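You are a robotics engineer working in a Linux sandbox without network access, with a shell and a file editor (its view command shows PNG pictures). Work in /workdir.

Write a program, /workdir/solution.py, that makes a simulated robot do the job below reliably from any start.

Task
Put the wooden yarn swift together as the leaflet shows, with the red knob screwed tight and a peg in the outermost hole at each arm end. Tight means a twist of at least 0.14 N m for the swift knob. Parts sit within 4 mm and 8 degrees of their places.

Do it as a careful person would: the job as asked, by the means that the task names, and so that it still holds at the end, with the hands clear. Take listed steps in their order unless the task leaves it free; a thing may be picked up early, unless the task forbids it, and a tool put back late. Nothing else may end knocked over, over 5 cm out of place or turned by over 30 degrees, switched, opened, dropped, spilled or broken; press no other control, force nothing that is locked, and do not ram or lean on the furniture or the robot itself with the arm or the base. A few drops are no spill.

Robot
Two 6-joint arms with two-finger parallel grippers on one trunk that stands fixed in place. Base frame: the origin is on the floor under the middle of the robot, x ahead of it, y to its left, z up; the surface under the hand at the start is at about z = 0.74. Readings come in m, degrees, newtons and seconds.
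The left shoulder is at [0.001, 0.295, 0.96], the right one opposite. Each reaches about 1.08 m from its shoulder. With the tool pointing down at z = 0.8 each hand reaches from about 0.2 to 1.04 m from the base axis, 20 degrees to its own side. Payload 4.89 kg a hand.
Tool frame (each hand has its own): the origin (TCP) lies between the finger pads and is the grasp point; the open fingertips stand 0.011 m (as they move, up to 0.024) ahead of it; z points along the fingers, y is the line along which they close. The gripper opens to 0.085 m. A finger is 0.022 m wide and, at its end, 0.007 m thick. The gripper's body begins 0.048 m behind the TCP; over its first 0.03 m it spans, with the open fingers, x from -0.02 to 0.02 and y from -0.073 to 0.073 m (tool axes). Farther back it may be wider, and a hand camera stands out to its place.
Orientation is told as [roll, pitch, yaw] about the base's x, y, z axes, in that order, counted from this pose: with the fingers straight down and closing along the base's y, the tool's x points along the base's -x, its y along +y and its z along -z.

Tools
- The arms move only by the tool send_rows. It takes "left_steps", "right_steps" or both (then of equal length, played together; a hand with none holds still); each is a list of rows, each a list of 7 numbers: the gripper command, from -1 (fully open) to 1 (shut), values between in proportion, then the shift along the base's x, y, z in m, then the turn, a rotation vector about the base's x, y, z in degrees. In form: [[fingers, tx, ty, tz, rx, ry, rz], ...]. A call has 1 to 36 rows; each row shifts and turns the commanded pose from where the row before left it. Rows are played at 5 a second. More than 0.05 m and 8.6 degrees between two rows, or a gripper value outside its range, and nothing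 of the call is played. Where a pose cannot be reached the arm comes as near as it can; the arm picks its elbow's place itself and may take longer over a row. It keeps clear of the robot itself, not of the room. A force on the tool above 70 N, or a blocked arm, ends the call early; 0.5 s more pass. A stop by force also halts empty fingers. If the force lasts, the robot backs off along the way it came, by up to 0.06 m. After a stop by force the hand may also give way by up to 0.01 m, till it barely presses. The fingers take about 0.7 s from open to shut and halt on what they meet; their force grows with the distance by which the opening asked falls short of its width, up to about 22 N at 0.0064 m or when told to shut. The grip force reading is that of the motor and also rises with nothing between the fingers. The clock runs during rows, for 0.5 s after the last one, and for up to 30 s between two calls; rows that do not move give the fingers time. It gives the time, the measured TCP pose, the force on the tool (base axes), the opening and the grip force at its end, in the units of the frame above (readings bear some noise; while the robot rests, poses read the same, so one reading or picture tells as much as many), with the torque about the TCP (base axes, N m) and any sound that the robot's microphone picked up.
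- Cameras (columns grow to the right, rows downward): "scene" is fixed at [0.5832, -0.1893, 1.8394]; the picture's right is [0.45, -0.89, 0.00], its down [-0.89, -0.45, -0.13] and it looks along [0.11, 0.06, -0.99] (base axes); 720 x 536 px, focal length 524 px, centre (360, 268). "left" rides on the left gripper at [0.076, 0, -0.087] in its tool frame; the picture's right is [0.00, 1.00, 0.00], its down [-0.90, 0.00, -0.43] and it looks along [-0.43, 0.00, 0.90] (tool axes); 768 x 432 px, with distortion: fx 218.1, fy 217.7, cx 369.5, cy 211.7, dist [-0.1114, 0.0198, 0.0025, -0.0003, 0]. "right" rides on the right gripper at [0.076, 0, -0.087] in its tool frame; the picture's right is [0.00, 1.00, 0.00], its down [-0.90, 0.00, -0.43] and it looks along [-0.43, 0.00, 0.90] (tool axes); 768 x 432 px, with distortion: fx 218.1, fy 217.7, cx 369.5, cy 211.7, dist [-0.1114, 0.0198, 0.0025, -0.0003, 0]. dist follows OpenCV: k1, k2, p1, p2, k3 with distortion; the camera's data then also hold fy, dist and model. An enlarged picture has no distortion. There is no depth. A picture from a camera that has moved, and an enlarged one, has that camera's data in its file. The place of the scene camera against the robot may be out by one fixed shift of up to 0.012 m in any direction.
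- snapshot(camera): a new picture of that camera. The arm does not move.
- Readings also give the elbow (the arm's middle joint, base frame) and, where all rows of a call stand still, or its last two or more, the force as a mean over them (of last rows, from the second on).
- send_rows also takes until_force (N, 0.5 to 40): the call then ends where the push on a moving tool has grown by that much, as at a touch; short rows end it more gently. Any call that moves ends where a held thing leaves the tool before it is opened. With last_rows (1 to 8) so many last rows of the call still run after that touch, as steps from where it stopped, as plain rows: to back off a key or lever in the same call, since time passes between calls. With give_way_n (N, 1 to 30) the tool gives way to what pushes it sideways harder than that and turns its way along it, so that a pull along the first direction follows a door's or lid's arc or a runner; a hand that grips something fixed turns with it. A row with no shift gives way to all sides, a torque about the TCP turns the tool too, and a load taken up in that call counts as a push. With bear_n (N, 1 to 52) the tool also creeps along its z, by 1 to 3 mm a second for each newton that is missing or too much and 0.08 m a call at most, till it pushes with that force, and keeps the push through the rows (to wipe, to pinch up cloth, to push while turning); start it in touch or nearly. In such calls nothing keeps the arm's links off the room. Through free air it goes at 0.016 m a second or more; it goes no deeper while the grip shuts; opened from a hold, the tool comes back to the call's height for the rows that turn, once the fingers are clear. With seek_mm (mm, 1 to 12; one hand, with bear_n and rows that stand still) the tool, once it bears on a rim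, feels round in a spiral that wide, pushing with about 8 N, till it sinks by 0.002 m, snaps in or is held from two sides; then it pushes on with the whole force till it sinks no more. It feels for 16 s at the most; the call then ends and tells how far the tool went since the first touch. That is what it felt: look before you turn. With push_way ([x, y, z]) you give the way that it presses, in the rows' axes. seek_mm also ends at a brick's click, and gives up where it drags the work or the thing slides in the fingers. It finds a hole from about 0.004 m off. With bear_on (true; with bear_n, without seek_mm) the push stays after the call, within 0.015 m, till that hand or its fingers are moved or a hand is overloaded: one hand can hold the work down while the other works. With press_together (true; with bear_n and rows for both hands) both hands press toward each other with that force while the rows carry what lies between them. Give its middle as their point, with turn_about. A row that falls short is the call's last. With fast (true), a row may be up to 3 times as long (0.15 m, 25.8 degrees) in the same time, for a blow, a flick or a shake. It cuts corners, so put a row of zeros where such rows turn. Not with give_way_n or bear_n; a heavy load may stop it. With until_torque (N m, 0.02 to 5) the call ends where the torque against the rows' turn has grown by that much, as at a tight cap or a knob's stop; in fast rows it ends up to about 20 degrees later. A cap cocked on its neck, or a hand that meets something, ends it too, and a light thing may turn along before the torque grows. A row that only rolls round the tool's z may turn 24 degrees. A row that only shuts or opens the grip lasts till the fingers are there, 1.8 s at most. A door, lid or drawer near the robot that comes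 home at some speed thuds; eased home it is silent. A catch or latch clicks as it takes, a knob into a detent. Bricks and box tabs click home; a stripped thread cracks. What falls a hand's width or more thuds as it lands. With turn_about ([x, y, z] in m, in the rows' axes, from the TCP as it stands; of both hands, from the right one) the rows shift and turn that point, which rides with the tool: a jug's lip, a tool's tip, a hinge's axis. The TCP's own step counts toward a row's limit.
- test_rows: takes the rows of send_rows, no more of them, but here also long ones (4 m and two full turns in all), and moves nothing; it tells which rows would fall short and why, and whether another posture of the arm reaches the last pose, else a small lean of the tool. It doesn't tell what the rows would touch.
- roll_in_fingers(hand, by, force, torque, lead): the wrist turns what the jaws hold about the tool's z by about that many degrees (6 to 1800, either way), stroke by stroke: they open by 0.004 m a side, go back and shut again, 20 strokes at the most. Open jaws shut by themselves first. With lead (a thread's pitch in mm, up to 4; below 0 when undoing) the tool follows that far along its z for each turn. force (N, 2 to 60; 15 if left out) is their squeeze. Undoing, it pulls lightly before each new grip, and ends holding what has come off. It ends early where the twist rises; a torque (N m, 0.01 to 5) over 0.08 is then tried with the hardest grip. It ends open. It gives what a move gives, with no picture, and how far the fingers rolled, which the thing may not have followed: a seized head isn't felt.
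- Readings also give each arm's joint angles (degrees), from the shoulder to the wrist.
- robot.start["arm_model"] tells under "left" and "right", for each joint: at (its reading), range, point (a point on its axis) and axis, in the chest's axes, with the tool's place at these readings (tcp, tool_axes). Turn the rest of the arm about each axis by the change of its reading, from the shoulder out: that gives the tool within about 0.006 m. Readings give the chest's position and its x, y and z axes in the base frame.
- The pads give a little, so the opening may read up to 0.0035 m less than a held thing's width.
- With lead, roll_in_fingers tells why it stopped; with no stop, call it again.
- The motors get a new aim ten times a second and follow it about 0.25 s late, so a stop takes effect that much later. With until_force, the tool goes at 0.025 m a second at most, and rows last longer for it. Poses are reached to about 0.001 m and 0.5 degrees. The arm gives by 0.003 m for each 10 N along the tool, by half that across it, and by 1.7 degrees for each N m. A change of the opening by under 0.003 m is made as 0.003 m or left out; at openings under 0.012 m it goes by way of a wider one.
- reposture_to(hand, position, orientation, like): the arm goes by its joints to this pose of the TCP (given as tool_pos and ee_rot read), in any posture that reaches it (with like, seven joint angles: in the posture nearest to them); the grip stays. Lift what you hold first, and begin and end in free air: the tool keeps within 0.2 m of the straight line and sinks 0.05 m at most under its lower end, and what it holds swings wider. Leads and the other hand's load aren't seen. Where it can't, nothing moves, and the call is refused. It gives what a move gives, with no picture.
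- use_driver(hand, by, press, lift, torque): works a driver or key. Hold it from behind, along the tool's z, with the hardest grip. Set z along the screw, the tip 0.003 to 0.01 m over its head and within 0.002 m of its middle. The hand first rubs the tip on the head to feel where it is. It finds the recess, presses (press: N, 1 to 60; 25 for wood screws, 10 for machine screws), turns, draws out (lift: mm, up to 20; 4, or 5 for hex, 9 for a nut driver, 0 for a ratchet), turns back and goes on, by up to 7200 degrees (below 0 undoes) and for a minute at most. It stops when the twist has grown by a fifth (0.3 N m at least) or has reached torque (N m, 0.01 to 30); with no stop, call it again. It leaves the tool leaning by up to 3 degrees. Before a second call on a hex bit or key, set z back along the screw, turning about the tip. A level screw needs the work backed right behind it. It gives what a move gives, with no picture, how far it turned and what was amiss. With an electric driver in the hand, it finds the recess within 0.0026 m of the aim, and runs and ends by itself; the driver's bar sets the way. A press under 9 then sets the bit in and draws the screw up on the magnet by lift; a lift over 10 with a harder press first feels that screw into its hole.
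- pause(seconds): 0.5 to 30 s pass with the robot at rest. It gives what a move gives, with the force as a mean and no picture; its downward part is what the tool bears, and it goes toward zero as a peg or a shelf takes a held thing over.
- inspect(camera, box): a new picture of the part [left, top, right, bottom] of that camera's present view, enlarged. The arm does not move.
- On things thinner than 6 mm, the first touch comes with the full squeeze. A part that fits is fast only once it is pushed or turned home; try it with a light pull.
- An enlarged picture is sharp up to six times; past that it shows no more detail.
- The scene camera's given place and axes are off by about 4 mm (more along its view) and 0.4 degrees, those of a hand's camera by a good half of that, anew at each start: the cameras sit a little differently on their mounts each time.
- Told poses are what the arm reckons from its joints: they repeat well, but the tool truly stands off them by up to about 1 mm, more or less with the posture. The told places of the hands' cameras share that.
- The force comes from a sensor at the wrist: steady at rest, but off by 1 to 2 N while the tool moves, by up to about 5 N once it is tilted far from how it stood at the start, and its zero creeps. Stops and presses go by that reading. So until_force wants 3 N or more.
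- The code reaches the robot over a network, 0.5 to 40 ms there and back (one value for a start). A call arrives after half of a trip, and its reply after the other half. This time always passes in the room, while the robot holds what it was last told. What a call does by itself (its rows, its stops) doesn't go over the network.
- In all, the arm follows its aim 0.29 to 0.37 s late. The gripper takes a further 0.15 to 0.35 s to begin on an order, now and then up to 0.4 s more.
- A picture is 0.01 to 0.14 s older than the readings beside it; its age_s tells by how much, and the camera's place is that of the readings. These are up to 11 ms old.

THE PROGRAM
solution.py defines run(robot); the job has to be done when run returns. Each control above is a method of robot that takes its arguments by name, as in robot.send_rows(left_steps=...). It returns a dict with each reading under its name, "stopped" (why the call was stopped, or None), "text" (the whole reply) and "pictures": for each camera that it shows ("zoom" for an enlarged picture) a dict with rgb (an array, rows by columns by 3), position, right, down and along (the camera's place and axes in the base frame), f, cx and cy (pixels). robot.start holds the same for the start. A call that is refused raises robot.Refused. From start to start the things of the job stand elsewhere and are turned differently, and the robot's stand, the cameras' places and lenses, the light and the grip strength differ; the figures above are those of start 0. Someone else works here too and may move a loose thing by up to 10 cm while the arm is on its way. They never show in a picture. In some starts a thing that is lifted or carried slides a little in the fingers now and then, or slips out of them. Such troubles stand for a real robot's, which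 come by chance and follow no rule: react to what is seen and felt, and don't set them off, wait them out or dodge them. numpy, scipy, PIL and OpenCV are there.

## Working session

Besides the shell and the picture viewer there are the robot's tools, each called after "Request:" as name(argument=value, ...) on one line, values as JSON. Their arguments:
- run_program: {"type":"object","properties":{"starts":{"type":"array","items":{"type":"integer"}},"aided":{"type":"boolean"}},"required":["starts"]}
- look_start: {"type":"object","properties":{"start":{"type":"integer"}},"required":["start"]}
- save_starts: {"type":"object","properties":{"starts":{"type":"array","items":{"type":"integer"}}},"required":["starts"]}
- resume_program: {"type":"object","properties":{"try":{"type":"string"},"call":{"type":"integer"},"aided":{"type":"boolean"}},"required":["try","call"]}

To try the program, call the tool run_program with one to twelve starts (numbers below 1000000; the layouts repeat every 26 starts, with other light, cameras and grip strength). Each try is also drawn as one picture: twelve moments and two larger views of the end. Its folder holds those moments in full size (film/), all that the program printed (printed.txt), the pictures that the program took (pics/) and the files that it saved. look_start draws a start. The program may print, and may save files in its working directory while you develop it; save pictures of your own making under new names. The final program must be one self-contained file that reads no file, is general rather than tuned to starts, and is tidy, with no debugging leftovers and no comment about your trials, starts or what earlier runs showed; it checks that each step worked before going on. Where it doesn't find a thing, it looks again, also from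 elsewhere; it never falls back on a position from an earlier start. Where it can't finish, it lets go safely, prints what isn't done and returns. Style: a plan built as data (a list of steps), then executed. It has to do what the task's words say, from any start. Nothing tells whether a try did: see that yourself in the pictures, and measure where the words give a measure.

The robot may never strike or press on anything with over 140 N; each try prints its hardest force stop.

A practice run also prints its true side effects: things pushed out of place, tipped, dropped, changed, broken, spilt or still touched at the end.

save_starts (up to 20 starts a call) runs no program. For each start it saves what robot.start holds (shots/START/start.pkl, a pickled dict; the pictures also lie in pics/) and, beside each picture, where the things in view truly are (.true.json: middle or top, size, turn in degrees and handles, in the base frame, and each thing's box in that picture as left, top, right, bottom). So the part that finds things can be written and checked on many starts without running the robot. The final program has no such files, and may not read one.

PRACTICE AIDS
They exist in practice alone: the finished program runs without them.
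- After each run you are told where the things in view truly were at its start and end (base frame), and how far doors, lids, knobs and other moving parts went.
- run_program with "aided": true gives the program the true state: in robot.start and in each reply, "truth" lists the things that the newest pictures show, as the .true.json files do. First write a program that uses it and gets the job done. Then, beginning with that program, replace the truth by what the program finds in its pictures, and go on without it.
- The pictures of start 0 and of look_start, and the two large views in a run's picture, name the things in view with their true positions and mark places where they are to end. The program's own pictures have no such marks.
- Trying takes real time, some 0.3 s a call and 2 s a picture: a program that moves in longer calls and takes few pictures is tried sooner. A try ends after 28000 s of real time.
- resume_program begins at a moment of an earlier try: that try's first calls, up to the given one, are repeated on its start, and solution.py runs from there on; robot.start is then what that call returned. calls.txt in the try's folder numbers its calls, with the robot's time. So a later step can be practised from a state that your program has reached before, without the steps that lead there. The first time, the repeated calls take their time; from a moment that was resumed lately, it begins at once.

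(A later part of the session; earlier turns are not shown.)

```bash
cd /workdir && cat src/c_vision.py src/cc_fallen.py
```

```text
# ---------------------------------------------------------------- pictures

class View:
    """One picture, with the camera's true pose and the things that may block its sight."""

    def __init__(self, picture, mount=np.eye(4), blockers=()):
        axes = np.stack([picture["right"], picture["down"], picture["along"]], 1)
        self.told = pose_of(picture["position"], Rotation.from_matrix(axes).as_matrix())
        self.pose, self.blockers = self.told @ mount, list(blockers)
        self.focal = np.array([picture["f"], picture.get("fy", picture["f"])])
        self.centre = np.array([picture["cx"], picture["cy"]])
        self.distortion = picture.get("dist")
        self.rgb = np.asarray(picture["rgb"], np.float32)
        self.size = np.array(self.rgb.shape[1::-1])
        self.smoothed = {}

    @property
    def eye(self):
        return self.pose[:3, 3]

    def project(self, points, camera=None):
        seen = apply(inverse(self.pose if camera is None else camera), points)
        depth = np.maximum(seen[..., 2], 1e-3)
        x, y = seen[..., 0] / depth, seen[..., 1] / depth
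        if self.distortion is not None:
            k1, k2, p1, p2, k3 = self.distortion
            r2 = x * x + y * y
            gain = 1 + r2 * (k1 + r2 * (k2 + r2 * k3))
            x, y = (x * gain + 2 * p1 * x * y + p2 * (r2 + 2 * x * x),
                    y * gain + p1 * (r2 + 2 * y * y) + 2 * p2 * x * y)
        return np.stack([x, y], -1) * self.focal + self.centre

    def pixel_size(self, point):
        return max(apply(inverse(self.pose), point)[2], 0.03) / self.focal[0]

    def shows(self, points, others=()):
        pixels = self.project(points)
        shown = np.all((pixels > 3) & (pixels < self.size - 4), -1)
        for shape, pose in [*self.blockers, *others]:
            shown &= ~shape.hides(pose, points, self.eye)
        return shown

    def sample(self, pixels, blur):
        """The colours at the pixels, smoothed over about so many pixels."""
        blur = round(2 * max(blur, 0.5)) / 2
        if blur not in self.smoothed:
            self.smoothed[blur] = cv2.GaussianBlur(self.rgb, (0, 0), blur)
        flat = pixels.reshape(-1, 2).astype(np.float32)
        padded = np.pad(flat, ((0, 1024 - len(flat) % 1024), (0, 0))).reshape(-1, 1024, 2)
        colours = cv2.remap(self.smoothed[blur], padded, None, cv2.INTER_LINEAR, borderMode=cv2.BORDER_REPLICATE)
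        return colours.reshape(-1, 3)[:len(flat)].reshape(*pixels.shape[:-1], 3)

    def edges(self, shape, pose, others=()):
        """The edges of a thing that this picture shows, with their pixels and outward normals."""
        edges = shape.outline(pose, self.eye)
        edges = choose(edges, self.shows(apply(pose, edges.points), others))
        behind = apply(pose, edges.points + edges.outward * MM)
        behind += unit(behind - self.eye) * 0.25
        for other, place in others:
            backed = other.hides(place, behind, self.eye) & (edges.kinds != HOLE)
            edges = edges._replace(kinds=np.where(backed, ANY, edges.kinds))
        pixels = self.project(apply(pose, edges.points))
        ahead, outside = (self.project(apply(pose, edges.points + way * 0.1 * MM)) - pixels
                          for way in (edges.tangents, edges.outward))
        normals = unit(ahead[:, ::-1] * [1, -1])
        return edges, pixels, normals * np.where(np.sum(normals * outside, 1) < 0, -1, 1)[:, None]


def hues(rgb):
    """Log brightness, log red/green and log green/blue; light and shade hardly change the last two."""
    logs = np.log(rgb + 8)
    return np.stack([logs.mean(-1), logs[..., 0] - logs[..., 1], logs[..., 1] - logs[..., 2]], -1)


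def against_table(colours, seen):
    """Hues relative to those of the table top, which is the brightest common thing among the hues seen."""
    return colours - np.median(seen[seen[:, 0] > np.median(seen[:, 0]) - 0.2], 0)


def likeness(shape, colours):
    """How much some hues, relative to the table top, look like the stuff that a thing is made of."""
    light, red, yellow = np.moveaxis(colours, -1, 0)
    if shape is KNOB:
        return ramp(red, 0.6, 0.9) * ramp(red - yellow, 0.4, 0.7)
    if shape is SPACER:
        return ramp(light, -0.6, -1.0) * ramp(red, 0.05, 0.18) * ramp(red, 0.7, 0.5) * ramp(yellow, 0.45, 0.3)
    if shape is WASHER:
        return ramp(yellow, 0.55, 0.85) * ramp(yellow - red, 0.2, 0.45)
    if shape is PEG:
        return ramp(light, -0.55, -0.3) * ramp(yellow, 0.12, 0.25) * ramp(red, 0.5, 0.35)
    if shape is RACK:
        return ramp(yellow, 0.25, 0.4) * ramp(yellow - red, -0.05, 0.1)
    return ramp(red, 0.3, 0.45) * ramp(red, 1.1, 0.9) * ramp(yellow - red, 0.1, 0.0) * ramp(light, -2.0, -1.7)


def contrast(inner, outer, kinds):
    """How well the colours on the two sides of edges suit their kinds, from 0 to 1."""
    step = hues(outer) - hues(inner)
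    strength = np.where(kinds == ANY, np.linalg.norm(step * [1, 2, 2], axis=-1) * 0.8,
                        np.maximum(np.sum(step * CHANGE[kinds], -1), 0))
    return strength / (strength + 0.3)


def group_weights(edges):
    """Weights that keep long edges from outvoting small features."""
    _, index, counts = np.unique(edges.groups, return_inverse=True, return_counts=True)
    weights = counts[index] ** -0.5
    return weights / weights.sum()


def outlines(views, shape, pose, count, others=()):
    """For each picture that shows a thing: the picture, some of the edges, their normals and the size of a pixel."""
    found = []
    for view in views:
        edges, _, normals = view.edges(shape, pose, others)
        if len(normals) >= 12:
            pick = np.linspace(0, len(normals) - 1, min(len(normals), count)).astype(int)
            found.append((view, choose(edges, pick), normals[pick], view.pixel_size(pose[:3, 3])))
    return found


def either_side(view, points, normals, width):
    """The colours so many pixels inside and outside of edge points."""
    pixels = view.project(points)
    return [view.sample(pixels + side * width * normals, 0.6 * width) for side in (-1, 1)]


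def search(views, shape, pose, reach, turn_reach=0.0, others=()):
    """The best match among poses shifted in the thing's own x and y and turned about its z."""
    sights = outlines(views, shape, pose, 240, others)
    if not sights:
        return pose
    reach = np.broadcast_to(reach, 2)
    step = max(min(pixel for *_, pixel in sights), np.sqrt(reach.prod()) / 12)
    radius = max(np.linalg.norm(edges.points[:, :2], axis=1).max() for _, edges, *_ in sights)
    turns = np.linspace(-turn_reach, turn_reach, 2 * int(np.ceil(np.radians(turn_reach) * radius / step / 1.5)) + 1)
    xs, ys = (np.linspace(-r, r, 2 * int(np.ceil(r / step)) + 1) for r in reach)
    shifts = np.array([(x, y, 0) for x in xs for y in ys])
    scores = np.zeros((len(turns), len(shifts)))
    for (view, edges, normals, pixel), (row, yaw) in itertools.product(sights, enumerate(turns)):
        points = apply(pose, edges.points @ turn(UP * yaw).T + shifts[:, None])
        inner, outer = either_side(view, points, normals, max(1.2, step / pixel))
        scores[row] += contrast(inner, outer, edges.kinds) @ group_weights(edges)
    row, column = np.unravel_index(scores.argmax(), scores.shape)
    return pose @ level(*shifts[column], turns[row])


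Matches = namedtuple("Matches", "edges normals pixels offsets strengths")


def match(view, shape, pose, window, others=(), sharp=False):
    """For each edge point, the picture's edge within so many pixels along its normal."""
    edges, pixels, normals = view.edges(shape, pose, others)
    offsets = np.linspace(-window, window, 21)
    width = max(1.2, window / 4)
    tangents = normals[:, None, ::-1] * [1, -1]
    line = pixels[:, None] + offsets[:, None] * normals[:, None]
    inner, outer = (np.mean([view.sample(line + side * width * normals[:, None] + t * tangents, 0.6 * width)
                             for t in (-1.5, 0, 1.5)], 0) for side in (-1, 1))
    kinds = edges.kinds[:, None]
    suited = contrast(inner, outer, kinds * 0 + ANY if sharp else kinds)
    response = suited / (1 - suited)
    if sharp:
        step = outer - inner
        response = np.where(kinds == HOLE, step @ (1.07, -0.93, 0.07), np.linalg.norm(step, axis=-1))
    best = np.argmax(response * np.exp(-0.3 * (offsets / window) ** 2), 1)
    rows, inside = np.arange(len(best)), np.clip(best, 1, len(offsets) - 2)
    before, peak, after = (response[rows, inside + k] for k in (-1, 0, 1))
    vertex = np.clip(0.5 * (before - after) / np.minimum(before - 2 * peak + after, -1e-6), -1, 1)
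    found = offsets[inside] + vertex * (offsets[1] - offsets[0])
    return Matches(edges, normals, pixels + found[:, None] * normals, found, suited[rows, best] * (best == inside))


def misfit(view, matches, pose, camera=None):
    """The distances in pixels between a thing's edges and their matches."""
    return np.sum((view.project(apply(pose, matches.edges.points), camera) - matches.pixels) * matches.normals, 1)


def solve(gaps, values, all_matches, window):
    """Robust Gauss-Newton: shrink gaps(values), with a unit prior that draws the values to zero."""
    trust = np.concatenate([40 * m.strengths ** 2 * group_weights(m.edges) for m in all_matches])
    for softness in np.geomspace(window, window / 3, 5):
        now = gaps(values)
        slopes = np.stack([(gaps(values + step) - now) / 1e-3 for step in np.eye(len(values)) * 1e-3], 1)
        weighted = slopes.T * trust / (1 + (now / softness) ** 2) ** 2
        values = values - np.linalg.solve(weighted @ slopes + np.eye(len(values)), weighted @ now + values)
    return values


def windows(view, pose, play):
    """Ever narrower search windows in pixels, from the play of a first guess down."""
    widest = max(4.0, play / view.pixel_size(pose[:3, 3]))
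    return list(zip(np.geomspace(widest, 3.0, 4), [False] * 4)) + [(3.0, True), (2.5, True)]


Fit = namedtuple("Fit", "pose score marks")


def marks_of(views, shape, pose, others=()):
    """The share of edge points that the pictures confirm, in all and for each group of edges."""
    hits, groups = [], []
    for view in views:
        slack = max(1.2, 0.35 * MM / view.pixel_size(pose[:3, 3]))
        both = [match(view, shape, pose, 2.5 * slack, others, sharp) for sharp in (False, True)]
        hits.append(np.max([(np.abs(m.offsets) < slack) * ramp(m.strengths, 0.1, 0.28) for m in both], 0))
        groups.append(both[0].edges.groups)
    hits, groups = np.concatenate(hits), np.concatenate(groups)
    marks = {str(name): hits[groups == name].mean() for name in set(groups) if np.sum(groups == name) >= 8}
    return Fit(pose, float(np.mean(list(marks.values()))) if marks else 0.0, marks)


def refine(views, shape, guess, spread, play=2 * MM, others=(), prior=None):
    """Fit a pose to the pictures. It may leave the prior by about the spread (shifts in mm, turns)."""
    prior = guess if prior is None else prior
    scale = np.array(spread, float) * [MM, MM, MM, 1, 1, 1]
    free = scale > 0
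    offset = inverse(prior) @ guess
    start = np.concatenate([offset[:3, 3], turn_between(np.eye(3), offset[:3, :3])])
    values = start[free] / scale[free]

    def placed(numbers):
        step = np.zeros(6)
        step[free] = numbers * scale[free]
        return nudge(prior, step)

    for stage in zip(*(windows(view, guess, play) for view in views)):
        found = [(view, match(view, shape, placed(values), window, others, sharp))
                 for view, (window, sharp) in zip(views, stage)]
        found = [(view, matches) for view, matches in found if len(matches.pixels) >= 8]
        if not found:
            return Fit(guess, 0.0, {})
        values = solve(lambda v: np.concatenate([misfit(view, matches, placed(v)) for view, matches in found]),
                       values, [matches for _, matches in found], max(window for window, _ in stage))
    return marks_of(views, shape, placed(values), others)


def locate(views, shape, guess, reach, turn_reach=0.0, height=0.5, others=()):
    """Find a thing that stands level near a guess; its height may be off by so many millimetres."""
    rough = search(views, shape, guess, reach, turn_reach, others)
    return refine(views, shape, rough, (6, 6, height, 0, 0, turn_reach), max(2 * MM, np.max(reach) / 6), others)


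def calibrate(views, shape, guess, others):
    """The error of a camera's mount, and the pose of a level bar that its pictures show."""
    scale = np.array([3 * MM] * 3 + [0.3] * 3 + [10 * MM, 10 * MM, 3 * MM, 2.0])

    def poses(numbers):
        step = numbers * scale
        return nudge(np.eye(4), step[:6]), guess @ level(*step[6:])

    def gaps(numbers):
        mount, pose = poses(numbers)
        return np.concatenate([misfit(view, matches, pose, view.told @ mount) for view, matches in zip(views, found)])

    alone = [max((locate([view], shape, raised(guess, lift), 10 * MM, 2, 3, others) for lift in (0, 5 * MM, -5 * MM)),
                 key=lambda fit: fit.score) for view in views]
    found = [match(view, shape, fit.pose, 3.0, others, True) for view, fit in zip(views, alone)]
    found = [matches._replace(strengths=matches.strengths * fit.score ** 2) for matches, fit in zip(found, alone)]
    values = np.zeros(10)
    for window in (60, 20, 6):
        values = solve(gaps, values, found, window)
    for window in (4.0, 3.0, 2.5):
        mount, pose = poses(values)
        for view in views:
            view.pose = view.told @ mount
        found = [match(view, shape, pose, window, others, True) for view in views]
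        values = solve(gaps, values, found, window)
    return poses(values)[0], [marks_of([view], shape, pose, others) for view in views]




# ---------------------------------------------------------------- things that have fallen

def tinted(view, shape, others):
    """A copy of a close-up that shows what looks like a thing's stuff. Where other things are, that counts for less."""
    pixels = np.moveaxis(np.mgrid[:view.size[1]:4, :view.size[0]:4][::-1], 0, -1) + 1.5
    rays = np.insert((pixels - view.centre) / view.focal, 2, 1, axis=-1).reshape(-1, 3) @ view.pose[:3, :3].T
    bare = view.shows(view.eye + rays * (TABLE - view.eye[2]) / rays[:, 2:], others)
    colours = hues(view.sample(pixels, 1.5)).reshape(-1, 3)
    tint = likeness(shape, against_table(colours, colours[bare] if bare.any() else colours)) * (0.4 + 0.6 * bare)
    other = copy.copy(view)
    other.rgb = cv2.resize(np.dstack([tint.reshape(pixels.shape[:2])] * 3).astype(np.float32), tuple(view.size))
    other.smoothed = {}
    return other


def swarm(views, shape, guess, reach):
    """Match a thing's outline to tinted pictures with ever narrower swarms of poses, shifted and turned every way."""
    random, sights = np.random.default_rng(0), outlines(views, shape, guess, 80)
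    free = np.array([1, 1, 1, 1, 1, not shape.round])
    levers = np.sqrt(np.sum(shape.size ** 2) - shape.size ** 2) / 2
    steps = random.uniform(-1, 1, (3000, 6)) * ([reach] * 3 + [25] * 3) * free
    for width in np.geomspace(7, 1.5, 10) * MM:
        scores = np.zeros(len(steps))
        for view, edges, normals, pixel in sights:
            points = (edges.points - shape.middle) @ turn(-steps[:, 3:]) + shape.middle + steps[:, None, :3]
            inner, outer = either_side(view, apply(guess, points), normals, width / pixel)
            scores += (inner - outer)[..., 0] @ (group_weights(edges) * ~np.isin(edges.groups, ("hole", "sockets")))
        best = steps[np.argsort(-scores)[:40]]
        steps = np.repeat(best, 15, 0) + random.normal(size=(600, 6)) * 0.6 * width * [1, 1, 1, *np.degrees(1 / levers)] * free
    return Fit(shape.posed(apply(guess, shape.middle + best[0, :3]), guess[:3, :3] @ turn(best[0, 3:])), scores.max(), {})


def attitudes(shape, yaw):
    """Rough ways in which a fallen thing may lie."""
    if not shape.round:
        return [turn(UP * yaw) @ turn((roll, 0, 0)) for roll in range(0, 360, 90)]
    tilts = {PEG: (0, 90), WASHER: (0, 50), SPACER: (0, 45, 90), KNOB: (0, 45, 90, 135, 180)}[shape]
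    return [turn(UP * way) @ turn((0, tilt, 0)) for tilt in tilts for way in range(0, 360, 45 if tilt % 180 else 360)]


def trued(shape, pose, others):
    """A fitted pose made level if it is nearly so, and set on the table or on the top that it nearly touches."""
    axis, tilt = pose[:3, 2], slant(pose)
    if shape in (SPACER, WASHER) and tilt > 90:
        axis, tilt = -axis, 180 - tilt
    if tilt < 3:
        rotation = turn(UP * yaw_of(pose))
    else:
        rotation = turn(UP * bearing(axis)) @ turn((0, tilt, 0)) if shape.round else pose[:3, :3]
    pose = shape.posed(apply(pose, shape.middle), rotation)
    floors = [TABLE] + [place[2, 3] + other.height for other, place in others]
    gap = min((apply(pose, shape.hull())[:, 2].min() - floor for floor in floors), key=abs)
    return raised(pose, -gap) if abs(gap) < 2 * MM else pose


def densest(tints, shape, guess, reach):
    """The point near a guess where tinted pictures agree best that a small thing's stuff is."""
    steps = np.arange(-reach, reach, 5 * MM)
    points = np.array(list(itertools.product(steps + guess[0], steps + guess[1], TABLE + np.arange(2, 80, 6) * MM)))
    votes = [view.sample(view.project(points), shape.size[0] / 4 / view.pixel_size(guess))[:, 0] * view.shows(points)
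             for view in tints]
    return points[np.argmax(np.sum(np.sqrt(votes), 0))]


def locate_fallen(views, shape, guess, reach, others):
    """Find a thing that may lie any way round, and on other things, in close-ups from several sides."""
    def polished(pose):
        for play in (4 * MM, 2 * MM):
            pose, score, marks = refine(views, shape, pose, (5, 5, 5, 15, 15, 0 if shape.round else 5), play, others)
        core = apply(pose, shape.middle + (0.35 * shape.size[0], 0, 0))
        solid = apply(pose, shape.hull())[:, 2].min() > TABLE - 6 * MM and all(other.distance(place, core) > 0 for other, place in others)
        return Fit(pose, score * solid, marks)

    def merit(fit):
        return fit.score + 0.04 * (slant(fit.pose) < 20)

    tints, middle = [tinted(view, shape, others) for view in views], np.array([*apply(guess, shape.middle)[:2], TABLE + 30 * MM])
    if shape.round:
        middle, reach = densest(tints, shape, middle, reach), shape.size.max() / 2
    rough = [swarm(tints, shape, shape.posed(middle, attitude), min(reach, 40 * MM)) for attitude in attitudes(shape, yaw_of(guess))]
    starts = [fit for fit in rough[:1] + sorted(rough[1:], key=lambda fit: -fit.score)[:5] if fit.score > 0.1]
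    best = max((polished(start.pose) for start in starts), key=merit, default=Fit(guess, 0.0, {}))
    middle, rotation = apply(best.pose, shape.middle), best.pose[:3, :3]
    rolled = [np.eye(3)] if shape.round else [rotation @ turn((roll, 0, 0)) for roll in (90, 180, 270)]
    best = max([best] + [polished(shape.posed(middle, other)) for other in rolled], key=merit)
    return best._replace(pose=trued(shape, best.pose, others))
```

```bash
cd /workdir && cat src/d_map.py src/e_hand.py
```

```text
# ---------------------------------------------------------------- the table from above

class TableMap:
    """The table as wide pictures show it, redrawn from above, in colours relative to its top."""

    CELL = 2.5 * MM
    CORNER, CELLS = np.array([0.42, -0.92]), (360, 600)

    def __init__(self, views):
        self.views = views
        self.grid = np.moveaxis(np.indices(self.CELLS), 0, -1) * self.CELL + self.CORNER
        self.hues = self.colours(TABLE + 15 * MM)
        self.top = self.find_top()

    def colours(self, height):
        """The hues at a height; each cell takes them from the nearest camera that sees it."""
        points = np.dstack([self.grid, np.full(self.CELLS, height)]).reshape(-1, 3)
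        merged, nearest = np.full((len(points), 3), [-3.0, 0, 0]), np.full(len(points), np.inf)
        for view in self.views:
            distance = np.where(view.shows(points), np.linalg.norm(points - view.eye, axis=1), np.inf)
            colours = hues(view.sample(view.project(points), 0.8))
            merged[distance < nearest] = against_table(colours, colours[distance < 1.25 * distance.min()])[distance < nearest]
            nearest = np.minimum(nearest, distance)
        return merged.reshape(*self.CELLS, 3).astype(np.float32)

    def find_top(self):
        """The table's front, right and left edge, as the x of the first and the y of the others."""
        light, red, yellow = np.moveaxis(self.colours(TABLE), -1, 0)
        plain = (light > -0.6) & (np.abs(red) < 0.17) & (np.abs(yellow) < 0.22)
        front = np.argmax(plain.mean(1) > 0.5 * plain.mean(1).max())
        across = np.flatnonzero(plain[front:front + 100].mean(0) > 0.5)
        return self.grid[front, 0, 0], self.grid[0, across[0], 1], self.grid[0, across[-1], 1]

    def inside(self, points):
        """How far points lie inside the table's edges."""
        front, right, left = self.top
        return np.min([points[..., 0] - front, points[..., 1] - right, left - points[..., 1]], 0)

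    def patches(self, shape, count, size=None, taken=()):
        """Level poses where a patch of a thing's colour and size stands out, the best first."""
        cells = np.dstack([self.grid, np.full(self.CELLS, TABLE + 10 * MM)])
        mask = likeness(shape, self.hues) * (self.inside(self.grid) > -5 * MM)
        for other, pose in taken:
            mask = mask * (other.distance(pose, cells) > 4 * MM)
        length, width = (int(side / self.CELL) // 2 * 2 + 1 for side in (shape.size[:2] if size is None else size))
        rim = 5 if min(length, width) > 20 else 4
        inside, ends, sides = np.zeros((3, length + 2 * rim + 4, width + 2 * rim + 8), np.float32)
        inside[rim + 3:-rim - 3, rim + 5:-rim - 5] = 1
        ends[:rim, rim + 4:-rim - 4] = ends[-rim:, rim + 4:-rim - 4] = 1
        sides[rim:-rim, :rim] = sides[rim:-rim, -rim:] = 1
        template = inside / inside.sum() - 0.3 * ends / ends.sum() - 0.6 * sides / sides.sum()
        span = int(np.hypot(*template.shape)) // 2 * 2 + 1
        best, yaws = np.full(self.CELLS, -1.0), np.zeros(self.CELLS)
        for yaw in [0] if length == width else range(0, 180, 3):
            spin = cv2.getRotationMatrix2D(tuple((np.array(template.shape[::-1]) - 1) / 2), yaw, 1)
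            spin[:, 2] += (span - np.array(template.shape[::-1])) / 2
            score = cv2.filter2D(mask.astype(np.float32), -1, cv2.warpAffine(template, spin, (span, span)))
            yaws[score > best], best = yaw, np.maximum(best, score)
        found = []
        while len(found) < count and best.max() > 0.3:
            cell = np.unravel_index(best.argmax(), best.shape)
            pose = level(*self.grid[cell], TABLE, yaws[cell])
            found.append(pose)
            local = np.abs((self.grid - pose[:2, 3]) @ pose[:2, :2])
            best[np.all(local < np.array([length * 0.6, width * 0.9]) * self.CELL, -1)] = -1
        return found

    def views_of(self, pose):
        """The pictures taken from near enough a place to show it well."""
        distances = np.array([np.linalg.norm(view.eye - pose[:3, 3]) for view in self.views])
        return [view for view, distance in zip(self.views, distances) if distance < 1.12 * distances.min()]

    def find_leaflet(self, scene):
        """The leaflet stands somewhere at the back and faces the robot."""
        fits = []
        for x, y in itertools.product((1.04, 0.96, 1.12, 1.2), (-0.16, -0.32, 0.0)):
            rough = search([scene, *self.views], LEAFLET, level(x, y, TABLE), (0.04, 0.08), 12)
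            near, far = (locate(views, LEAFLET, rough, 20 * MM, 2, height=3) for views in (self.views, [scene]))
            fits.append(Fit(near.pose if apart(near.pose, far.pose) < 0.03 else far.pose,
                            (near.score + far.score) / 2, {}))
            if fits[-1].score > 0.75:
                break
        return max(fits, key=lambda fit: fit.score)


# ---------------------------------------------------------------- the hands

DOWN = np.diag([-1.0, 1.0, -1.0])
WIDEST = 85 * MM


def tool_pose(position, yaw=0.0, lean=0.0):
    """The tool pointing down and leaning toward the yaw; its camera is on the side away from the yaw."""
    return pose_of(position, turn(UP * yaw) @ turn((0, -lean, 0)) @ DOWN)


class Hand:
    """One arm with its gripper and camera. It keeps track of the pose it was told and of what it holds."""

    def __init__(self, robot, name):
        self.robot, self.name = robot, name
        model = robot.start["arm_model"][name]
        points, axes = np.array(model["point"]), np.array(model["axis"])
        self.base = points[0] + robot.start["chest position"]
        self.sideways = (points[5] - points[0]) @ axes[1]
        self.span = np.linalg.norm(np.cross(np.diff(points[[1, 3, 4]], axis=0), axes[1]), axis=1).sum()
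        self.wrist = abs((points[6] - points[5]) @ axes[5])
        self.length = abs((model["tcp"] - points[5]) @ axes[6])
        self.offset = np.zeros(3)
        self.read(robot.start)
        self.aim, self.opening = self.pose, WIDEST
        self.lens = View(robot.start["pictures"][name])
        self.camera, self.mount = inverse(self.pose) @ self.lens.told, np.eye(4)
        self.held, self.hold, self.idle_push = None, None, 0.0

    def read(self, reply):
        angles = reply[f"{self.name}_ee_rot"]
        self.pose = pose_of(reply[f"{self.name}_tool_pos"] + self.offset,
                            Rotation.from_euler("xyz", angles, degrees=True).as_matrix() @ DOWN)
        self.width = reply[f"{self.name}_width"]
        self.push = reply[f"{self.name}_force"][2]
        self.twist = reply[f"{self.name}_torque"][2]

    def correct(self, mount, shift):
        """Take over how the camera sits on its mount and how far the arm's reckoning is out."""
        self.mount, self.offset = mount, self.offset + shift
        self.pose, self.aim = shifted(self.pose, shift), shifted(self.aim, shift)

    def bones(self, pose):
        """For a tool pose: the arm's heading, the axis of the wrist's middle joint, and the way to the forearm's end."""
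        centre = pose[:3, 3] - self.length * pose[:3, 2] - self.base
        heading = bearing(centre) - np.degrees(np.arcsin(np.clip(self.sideways / np.hypot(*centre[:2]), -1, 1)))
        across = along(heading + 90)
        outward = unit(np.cross(pose[:3, 2], across))
        return heading, outward, centre - self.sideways * across - self.wrist * outward

    def posture(self, pose):
        """For a tool pose: the share of its span that the arm needs, its heading and the tool's spin from that."""
        heading, outward, joint = self.bones(pose)
        return np.linalg.norm(joint) / self.span, heading, bearing(-outward @ pose[:3, :2])

    def hulls(self, pose, opening):
        """Balls (x, y, z and radius) that cover the gripper, and balls that cover wrist and forearm."""
        gripper = gripper_hull(opening)
        gripper[:, :3] = apply(pose, gripper[:, :3])
        heading, _, joint = self.bones(pose)
        across = along(heading + 90)
        elbow = (joint + unit(np.cross(joint, across)) * np.sqrt(max(self.span ** 2 - joint @ joint, 0))) / 2
        links = np.vstack([np.linspace(joint, joint + self.sideways * across, 4), np.linspace(joint, elbow, 9)])
        return gripper, np.insert(links + self.base, 3, 62 * MM, axis=1)

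    def strain(self, pose):
        """How awkward a pose is for the arm; infinite where it is out of reach."""
        stretch, _, spin = self.posture(pose)
        if not 0.4 < stretch < 0.994 or abs(spin) > 170 or slant(pose) < 120:
            return np.inf
        return 3 * ramp(stretch, 0.95, 0.994) ** 2 + (spin / 170) ** 2

    def drawn_in(self, pose):
        """The pose, brought toward the arm's base as far as is needed to reach it."""
        while self.posture(pose)[0] > 0.996:
            pose = shifted(pose, along(self.posture(pose)[1]) * -MM)
        return pose

    def between(self, start, end, pace, turn_pace=8):
        """Poses on the way from one pose to another; the wrist never turns through its dead angle."""
        ends = []
        for pose in (start, end):
            _, heading, spin = self.posture(pose)
            lean = turn_between(turn(UP * (heading + spin)) @ DOWN, pose[:3, :3])
            ends.append(np.concatenate([pose[:3, 3], lean, [heading + spin]]))
        change = ends[1] - ends[0]
        count = max(np.linalg.norm(change[:3]) / pace, (np.linalg.norm(change[3:6]) + abs(change[6])) / turn_pace, 1)
        return [pose_of(v[:3], turn(v[3:6]) @ turn(UP * v[6]) @ DOWN)
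                for v in np.linspace(*ends, int(np.ceil(count)) + 1)[1:]]

    def play(self, poses, **options):
        """Send the rows that lead through the poses. Returns why the arm stopped early, if it did."""
        fingers = 1 - 2 * self.opening / WIDEST
        for first in range(0, len(poses), 36):
            path = [self.aim, *poses[first:first + 36]]
            rows = [[float(value) for value in (fingers, *(b - a)[:3, 3], *turn_between(a[:3, :3], b[:3, :3]))]
                    for a, b in zip(path, path[1:])]
            reply = self.robot.send_rows(**{f"{self.name}_steps": rows}, **options)
            self.read(reply)
            astray = np.linalg.norm((self.pose - path[-1])[:3, 3]) > 2.5 * MM
            self.aim = self.pose if reply["stopped"] or astray else path[-1]
            self.check_hold()
            if reply["stopped"]:
                return reply["stopped"]
        return None

    def check_hold(self):
        if self.held and self.width < self.held.shape.width_in(self.hold) - 7 * MM:
            lost, self.held = self.held, None
            lost.pose = self.pose @ self.hold
            raise lost.doubt("slipped out of the fingers")

    def move(self, *targets, pace=40 * MM):
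        """Go through free air and come to rest."""
        for way in (targets, targets[-1:]):
            stops = [self.aim, *way]
            path = [self.drawn_in(pose) for a, b in zip(stops, stops[1:]) for pose in self.between(a, b, pace)]
            stopped = self.play(path + path[-1:] * 2)
            if stopped:
                break
            if np.linalg.norm((self.pose - path[-1])[:3, 3]) < 2.5 * MM:
                return
        raise Trouble(f"the {self.name} hand did not get where it was sent ({stopped})")

    def sink(self, height, pace, force=4.0):
        """Go slowly straight down until the TCP is at a height, or to a touch. Returns whether there was one."""
        target = raised(self.aim, height - self.aim[2, 3])
        return self.play(self.between(self.aim, target, pace), until_force=force) is not None

    def press(self, poses, force, **options):
        """Go through some poses while pressing straight down."""
        return self.play(poses, bear_n=max(1.0, float(force + self.idle_push)), push_way=[0, 0, -1], **options)

    def roll(self, angle):
        """Turn what stands between the fingers, stroke by stroke. Returns whether it began to resist."""
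        reply = self.robot.roll_in_fingers(hand=self.name, by=angle, force=15, torque=0.07, lead=PITCH / MM)
        self.read(reply)
        self.aim, self.opening = self.pose, self.width
        return reply["stopped"] is not None

    def swing(self, axis, angle, step):
        """Poses that turn the tool clockwise about an upright line through a point."""
        centre = pose_of(axis)
        return [centre @ level(0, 0, 0, -yaw) @ inverse(centre) @ self.aim for yaw in np.arange(0, angle + step / 2, step)]

    def settle(self, target, point=(0, 0, 0), play=0.4 * MM):
        """Put a point of the tool right where a pose has it. Coming from one side makes the joints' friction repeat."""
        aside = UP * 5 * MM + along(self.posture(target)[1] + 90) * 2.5 * MM
        for gain in (1, 1, 0.7, 0.5):
            self.aim = shifted(self.aim, gain * (apply(self.pose, point) - apply(self.aim, point)))
            self.play([shifted(target, aside * share) for share in (1, 1, 1, 0.5, 0, 0)])
            if np.linalg.norm((apply(self.pose, point) - apply(target, point))[:2]) < play:
                break
        self.aim, self.idle_push = raised(self.aim, (self.pose - self.aim)[2, 3]), self.push

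    def set_opening(self, opening):
        self.opening = min(opening, WIDEST)
        self.play([self.aim])

    def view(self, picture):
        view = View({**picture, "position": picture["position"] + self.offset}, self.mount)
        view.tool = view.told @ inverse(self.camera)
        view.blockers.append((gripper_shape(self.width), view.tool))
        return view

    def overview(self):
        return self.view(self.robot.snapshot(camera=self.name)["pictures"][self.name])

    def close_up(self, points):
        """An enlarged picture of the region round some points."""
        pixels = self.lens.project(points, self.pose @ self.camera @ self.mount)
        low, high = np.clip(pixels.min(0), 0, self.lens.size), np.clip(pixels.max(0), 0, self.lens.size)
        half = np.minimum(np.maximum((high - low) / 2 + 6, (64, 36)), self.lens.size / 2)
        middle = np.clip((low + high) / 2, half, self.lens.size - half)
        box = [int(round(value)) for value in (*(middle - half), *(middle + half))]
        return self.view(self.robot.inspect(camera=self.name, box=box)["pictures"]["zoom"])
```

```bash
cd /workdir && cat src/f_bench.py
```

```text
# ---------------------------------------------------------------- what is where

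class Thing:
    """A part or a fixture. Once it is doubted, its pose only tells where it was last."""

    def __init__(self, name, shape, pose=None):
        self.name, self.shape, self.pose = name, shape, pose
        self.taken_from, self.seat = [], None
        self.seated, self.racked, self.doubted = False, False, False

    def doubt(self, what):
        """Have the thing looked for anew. Returns the trouble to raise."""
        self.seated, self.doubted = False, True
        return Trouble(f"the {self.name} {what}")

    def settle_at(self, pose):
        self.pose, self.seated, self.doubted = pose, True, False

    @property
    def known(self):
        return self.pose is not None and not self.doubted

    @property
    def flat(self):
        """Whether it lies on the table, the right way up."""
        return slant(self.pose) < 3 and abs(self.pose[2, 3] - TABLE) < 3 * MM

    @property
    def tumbled(self):
        return slant(self.pose) > (10 if self.shape.round else 45)


def twins(shape, pose):
    """The poses in which a thing looks the same as in this one and is gripped along a level line."""
    poses = [pose @ level(0, 0, 0, yaw) for yaw in range(0, 360, 10 if shape.round else 180)]
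    return [twin for twin in poses if abs(twin[2, 1]) < 0.15 or not shape.round]


def middle_of(shape, pose, margin=0.0):
    """Points round the part of a thing that a close-up has to show."""
    half = np.minimum(shape.size[:2] / 2, 0.11 if shape is RACK else 0.03) + margin
    return apply(pose, list(itertools.product((-half[0], half[0]), (-half[1], half[1]), (0, shape.height))))


class Bench:
    """The table, the things on it and the room between them."""

    def __init__(self):
        kit = [("rack", RACK), ("lower arm", LOWER_ARM), ("upper arm", UPPER_ARM), ("cross foot", CROSS_FOOT),
               ("pin foot", PIN_FOOT), ("knob", KNOB), ("spacer", SPACER), ("leaflet", LEAFLET)]
        self.things = [Thing(*entry) for entry in kit + [("washer", WASHER)] * 2 + [("peg", PEG)] * 4]
        self.map = None

    def one(self, shape):
        return next(thing for thing in self.things if thing.shape is shape)

    def besides(self, *left_out):
        """Shape and pose of each thing whose place is known, except these."""
        return [(thing.shape, thing.pose) for thing in self.things if thing.known and thing not in left_out]

    def near(self, pose, *left_out):
        """The things that may show beside or in front of something at a pose."""
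        return [(shape, place) for shape, place in self.besides(*left_out) if shape.distance(place, pose[:3, 3]) < 0.13]

    def shift(self, things, old, new):
        """Things that move as one went from an old pose to a new one."""
        for thing in things:
            thing.pose = new @ inverse(old) @ thing.pose

    def swift(self):
        return [thing for thing in self.things if thing.seated]

    def rotor(self):
        """The arms and the pegs in them."""
        return [thing for thing in self.swift() if thing.shape in (LOWER_ARM, UPPER_ARM, PEG)]

    def gap(self, balls, *left_out):
        """The least distance between some balls and the things."""
        middle = balls[:, :3].mean(0)
        extent = np.linalg.norm(balls[:, :3] - middle, axis=1).max() + 0.1
        return min([0.05] + [np.min(shape.distance(pose, balls[:, :3]) - balls[:, 3])
                             for shape, pose in self.besides(*left_out) if shape.distance(pose, middle) < extent])

    def room(self, hand, tool, opening, *left_out):
        """How near an arm and its gripper come to anything. The fingertips may go right down to the table."""
        gripper, links = hand.hulls(tool, opening)
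        balls = np.vstack([gripper, links])
        above = balls[:, 2] - balls[:, 3] - TABLE
        if above.min() <= 0:
            return 0.0
        return min(self.gap(gripper, *left_out), self.gap(links, *left_out), above[balls[:, 3] > 0].min() - 5 * MM)

    def room_for(self, thing, pose):
        """How near a carried thing comes to anything else."""
        points = apply(pose, thing.shape.hull())
        return min(self.gap(np.pad(points, ((0, 0), (0, 1))), thing), points[:, 2].min() - TABLE)


# ---------------------------------------------------------------- ways to grip

HOVER = 45 * MM
DRAWN_BACK = pose_of((0, 0, -70 * MM))

# The tool's pose in the thing's axes, the opening of the fingers on it, and how awkward that is.
Grip = namedtuple("Grip", "tool width cost")

# The height at which the pads meet a thing, how far the fingertips reach below that, and the least height of the tips.
PADS = {SPACER: (14, 9, 3), KNOB: (15, 8, 3), WASHER: (1.5, 3, -4), PEG: (74, 23.5, 0)}

# How far the tool may lean either way in a grip that puts a round thing on the swift.
LEANS = {SPACER: (-35, 35), KNOB: (0, 0), WASHER: (-10, 10), PEG: (0, 35)}


def pitched_grip(shape, lean, pads, offset=0.0):
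    """A grip across the thing's y, with the tool leaning about the line along which the fingers close."""
    height, depth, lowest = np.array(pads) * MM
    slope = np.radians(abs(lean))
    depth = min(depth, (height - lowest - 11 * MM * np.sin(slope)) / np.cos(slope))
    tool = nudge(tool_pose((offset, 0, height), 0, lean), (0, 0, depth - reach_of_fingers(shape.size[1]), 0, 0, 0))
    return Grip(tool, shape.size[1], abs(lean) / 12)


def tumbled_grips(shape, pose):
    """Grips on a round thing that lies tilted, on its side or on its head: across it, or else on its two ends."""
    height, depth, _ = PADS[shape]
    for at, way, lean in itertools.product({PEG: (70, 50, 30, 85)}.get(shape, [height]), (0, 180), (0, 20, -20, 35, -35, -45, -55)):
        point = apply(pose, UP * at * MM)
        grip = pitched_grip(shape, lean, ((point[2] - TABLE) / MM, min(depth, 6), 0.8))
        if at > 60 or shape is not PEG or lean == 0:
            yield grip._replace(tool=inverse(pose) @ level(*point[:2], TABLE, yaw_of(pose) + way) @ grip.tool,
                                cost=grip.cost + abs(at - height) / 15)
    if shape in (SPACER, KNOB) and abs(slant(pose) - 90) < 10:
        middle = apply(pose, shape.middle)
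        grip = pitched_grip(Shape(shape.size[[0, 2, 1]] / MM), 0, (0, 4, -10))
        for way in (90, 270):
            yield grip._replace(tool=inverse(pose) @ level(*middle, yaw_of(pose) + way) @ grip.tool, cost=4)


def bar_grips(shape, ways):
    """Grips on an upright bar, each so far from its middle and with so much lean."""
    pads = (shape.height / MM / 2 + 2, shape.height / MM / 2 - 2, 3)
    return [pitched_grip(shape, lean, pads, offset * MM) for offset, lean in ways]


def rolled_grips(shape, quarters):
    """A grip from above on either half of a bar that lies rolled by so many quarter turns; the camera is outermost."""
    box = Shape((shape.size[[0, 2, 1]] if quarters % 2 else shape.size) / MM)
    frame, (grip,) = box.posed(shape.middle, turn((-90 * quarters, 0, 0))), bar_grips(box, [(-38, 0)])
    return [grip._replace(tool=frame @ level(0, 0, 0, yaw) @ grip.tool) for yaw in (0, 180)]


def grips_of(thing, loose):
    """The grips with which a thing can be put on the swift or, if loose, merely be moved."""
    shape = thing.shape
    if thing.tumbled:
        return list(tumbled_grips(shape, thing.pose)) if shape.round else rolled_grips(shape, quarters_of(thing.pose))
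    if shape is WASHER and not thing.racked:
        return [pitched_grip(shape, 0, (1.5, 1.2, 0.3))]
    if shape.round:
        least, most = LEANS[shape] if not loose or shape in (WASHER, PEG) else (-55, 35)
        return [pitched_grip(shape, lean, PADS[shape]) for lean in (0, 10, -10, 18, -18, 26, -26, 35, -35, -45, -55)
                if least <= lean <= most]
    return bar_grips(shape, [(35, 0), (35, 12), (35, -12)] + [(-38, 0), (-38, 15), (-38, 28), (38, -28)] * loose)


def presses_on(shape):
    """Ways to set both fingertips on top of a bar, so as to slide it."""
    opening = 60 * MM
    for lean, twist in itertools.product((0, 18, 32, -32, -45, -55), (0, 12, -12)):
        tool = tool_pose((0, 0, 0), 90 + twist, lean)
        corner = apply(tool, (np.sign(lean) * 11 * MM, 0, reach_of_fingers(opening) + MM))
        yield Grip(shifted(tool, UP * shape.height - corner), opening, abs(lean) / 20 + abs(twist) / 12)


Stance = namedtuple("Stance", "cost pose opening")


def best_stance(bench, hand, thing, poses, tool, width, lift=HOVER):
    """Of several poses for a thing, the one where the hand has most reach and room, and the opening to use."""
    strains = [hand.strain(pose @ tool) + hand.strain(raised(pose @ tool, lift)) for pose in poses]
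    best = Stance(np.inf, None, None)
    for index in np.argsort(strains):
        if strains[index] >= best.cost:
            break
        low = poses[index] @ tool
        for margin in np.array([7, 4.5, 2.5]) * MM:
            opening = width + 2 * margin
            room = min(bench.room(hand, raised(low, height), gap, thing)
                       for height, gap in ((1.4 * MM, width), (0, opening), (0.02, opening), (0.045, opening)))
            cost = strains[index] + 6 * ramp(min(room, margin), 7 * MM, 0) ** 2 + ramp(room, 15 * MM, 0)
            if room > 1.5 * MM and cost < best.cost:
                best = Stance(cost, poses[index], opening)
            if room > margin:
                break
    return best


def meeting_pose(shape, tools):
    """Where in the air two hands can best grip a bar at once, given each one's tool pose in the bar's axes."""
    def cost(pose):
        first, second = (np.vstack(hand.hulls(pose @ tool, WIDEST)) for hand, tool in tools.items())
        gap = np.min(np.linalg.norm(first[:, None, :3] - second[:, :3], axis=-1) - first[:, 3:] - second[:, 3])
        strain = sum(hand.strain(pose @ tool) + hand.strain(pose @ tool @ DRAWN_BACK) for hand, tool in tools.items())
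        return strain - 15 * pose[0, 3] + 100 * (gap < 25 * MM)

    ahead, up = np.array([1, 0, 0]), unit(sum(tool[:3, 2] for tool in tools.values()) * (0, -1, -1))
    rotation = np.stack([ahead, np.cross(up, ahead), up])
    return min((shape.posed((x, 0, TABLE + 0.21), turn(UP * yaw) @ rotation)
                for x in (0.7, 0.65, 0.6, 0.55) for yaw in range(0, 360, 15)), key=cost)


# ---------------------------------------------------------------- where to build

# How many of the bars are on the swift by the time that a part is picked up; for other things, all of them.
BARS_BEFORE = {PIN_FOOT: 0, CROSS_FOOT: 1, SPACER: 2, LOWER_ARM: 2, UPPER_ARM: 3}


def footprint_gap(shape, pose, points):
    """The distance, seen from above, from points to a thing."""
    if shape.round:
        return np.linalg.norm(points[..., :2] - apply(pose, shape.middle)[:2], axis=-1) - shape.size[0] / 2
    local = (points[..., :2] - pose[:2, 3]) @ pose[:2, :2]
    if shape is LEAFLET:
        local = local - (LEAFLET.size[0] / 2, 0)
    return np.linalg.norm(np.maximum(np.abs(local) - shape.size[:2] / 2, 0), axis=-1)


def spine(shape, places, yaw=0.0):
    """For places (x, y, yaw), points along the middle line of a thing that lies there."""
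    half = (shape.size[0] - shape.size[1]) / 2 + 6 * MM * (not shape.round)
    angles = np.radians(places[:, 2] + yaw)
    steps = np.linspace(-half, half, 1 + int(half / 0.012))
    return places[:, None, :2] + steps[:, None] * np.stack([np.cos(angles), np.sin(angles)], 1)[:, None]


def overreach(hand, points, reach):
    """How much farther than so far from the arm's base some points lie."""
    return np.linalg.norm(points[..., :2] - hand.base[:2], axis=-1) - reach


def places_on(bench, step, yaws):
    front, right, left = bench.map.top
    return np.array(list(itertools.product(np.arange(front, front + 0.42, step), np.arange(right, left, step), yaws)))


def choose_site(bench, hands):
    """The best spots to build on, each with the loose things that would be in the way there."""
    foot, rack = bench.one(PIN_FOOT), bench.one(RACK)
    places = np.vstack([[*foot.pose[:2, 3], yaw_of(foot.pose)], places_on(bench, 0.01, np.arange(0, 180, 7.5))])
    far = np.max([overreach(hand, places, 0.85) for hand in hands], 0)
    moved = (np.arange(len(places)) > 0)[far < 0.035]
    places, far = places[far < 0.035], far[far < 0.035]
    bars = [(shape, spine(shape, places, yaw)) for shape, yaw in YAWS.items()]
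    pegger = min(hands, key=lambda hand: overreach(hand, rack.pose[:3, 3], 0))
    farthest = np.max([overreach(pegger, points, 0.90).max(1) for _, points in bars[2:]], 0)
    inside = np.min([bench.map.inside(points).min(1) - shape.size[1] / 2 for shape, points in bars[:2]], 0)
    costs = 1.0 * moved + 2 * ramp(far, 0, 0.035) ** 2 + 3 * ramp(farthest, 0, 0.13) + 2 * ramp(inside, 0.05, 0.01) ** 2
    costs += ramp(np.min([bench.map.inside(points).min(1) for _, points in bars[2:]], 0), 0.04, -0.04)
    costs[(farthest > 0.13) | (inside < 0.008)] = np.inf
    blocked = {}
    for thing in (thing for thing in bench.things if thing is not foot and not thing.racked):
        gap = np.min([footprint_gap(thing.shape, thing.pose, points).min(1) - shape.size[1] / 2
                      for shape, points in bars[:BARS_BEFORE.get(thing.shape)]], 0)
        least = 0.03 if thing.shape in (RACK, LEAFLET) else 0.018
        crowding = 1.5 * ramp(gap, least + 0.035, least) ** 2
        blocked[thing] = gap < least
        costs += np.where(blocked[thing], np.inf if thing.shape in (RACK, LEAFLET) else 4 - thing.shape.round, crowding)
    return [(level(*places[i, :2], TABLE, places[i, 2]), [thing for thing in blocked if blocked[thing][i]])
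            for i in np.argsort(costs)[:400:10] if np.isfinite(costs[i])]


def outline_at(site, thing):
    """The bars of the swift that a loose thing has to keep out of the way of."""
    bars = list(YAWS.items())[:BARS_BEFORE.get(thing.shape)]
    return [] if site is None else [(shape, site @ level(0, 0, 0, yaw)) for shape, yaw in bars]


def free_spots(bench, hands, thing, kept_free):
    """Places to put a thing down, away from other things and from what is kept free, the handiest first."""
    shape = thing.shape
    places = places_on(bench, 0.015, [0] if shape.round else np.arange(0, 180, 10))
    places = places[np.min([overreach(hand, places, 0.86) for hand in hands], 0) < 0]
    points, half = spine(shape, places), shape.size[1:].max() / 2 if shape.round else shape.size[1] / 2
    gap = np.min([footprint_gap(*other, points).min(1) for other in bench.besides(thing) + kept_free], 0) - half
    inside = bench.map.inside(points).min(1) - half
    costs = 3 * ramp(gap, 0.06, 0.02) ** 2 + 2 * ramp(inside, 0.06, 0.01) ** 2 \
        + 3 * np.linalg.norm(places[:, :2] - thing.pose[:2, 3], axis=1)
    costs[(gap < 0.02) | (inside < 0.01)] = np.inf
    return [level(*places[i, :2], TABLE, places[i, 2]) for i in np.argsort(costs)[:60:6] if np.isfinite(costs[i])]


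def slides_of(bench, hands, thing):
    """Straight shifts that bring a far bar near, the best first, each with the things that lie in its way."""
    shape, found = thing.shape, []
    for way, length in itertools.product(range(100, 270, 10), np.arange(0.02, 0.25, 0.01)):
        places = np.array([[*(thing.pose[:3, 3] + along(way) * step)[:2], yaw_of(thing.pose)]
                           for step in np.arange(0.01, length + MM, 0.01)])
        far = min(overreach(hand, places[-1], 0.89) for hand in hands)
        if far < 0.025:
            gaps = {other: footprint_gap(other.shape, other.pose, spine(shape, places)).min() - shape.size[1] / 2
                    for other in bench.things if other.known and other is not thing and not other.racked}
            blockers = [other for other, gap in gaps.items() if gap < 8 * MM]
            if not any(other.seated or other.shape in (RACK, LEAFLET) for other in blockers):
                crowding = sum(ramp(gap, 0.03, 8 * MM) for gap in gaps.values())
                found.append((10 * length + ramp(far, 0, 0.025) + crowding + 2 * len(blockers), along(way) * length, blockers))
    return [entry[1:] for entry in sorted(found, key=lambda entry: entry[0])]
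```

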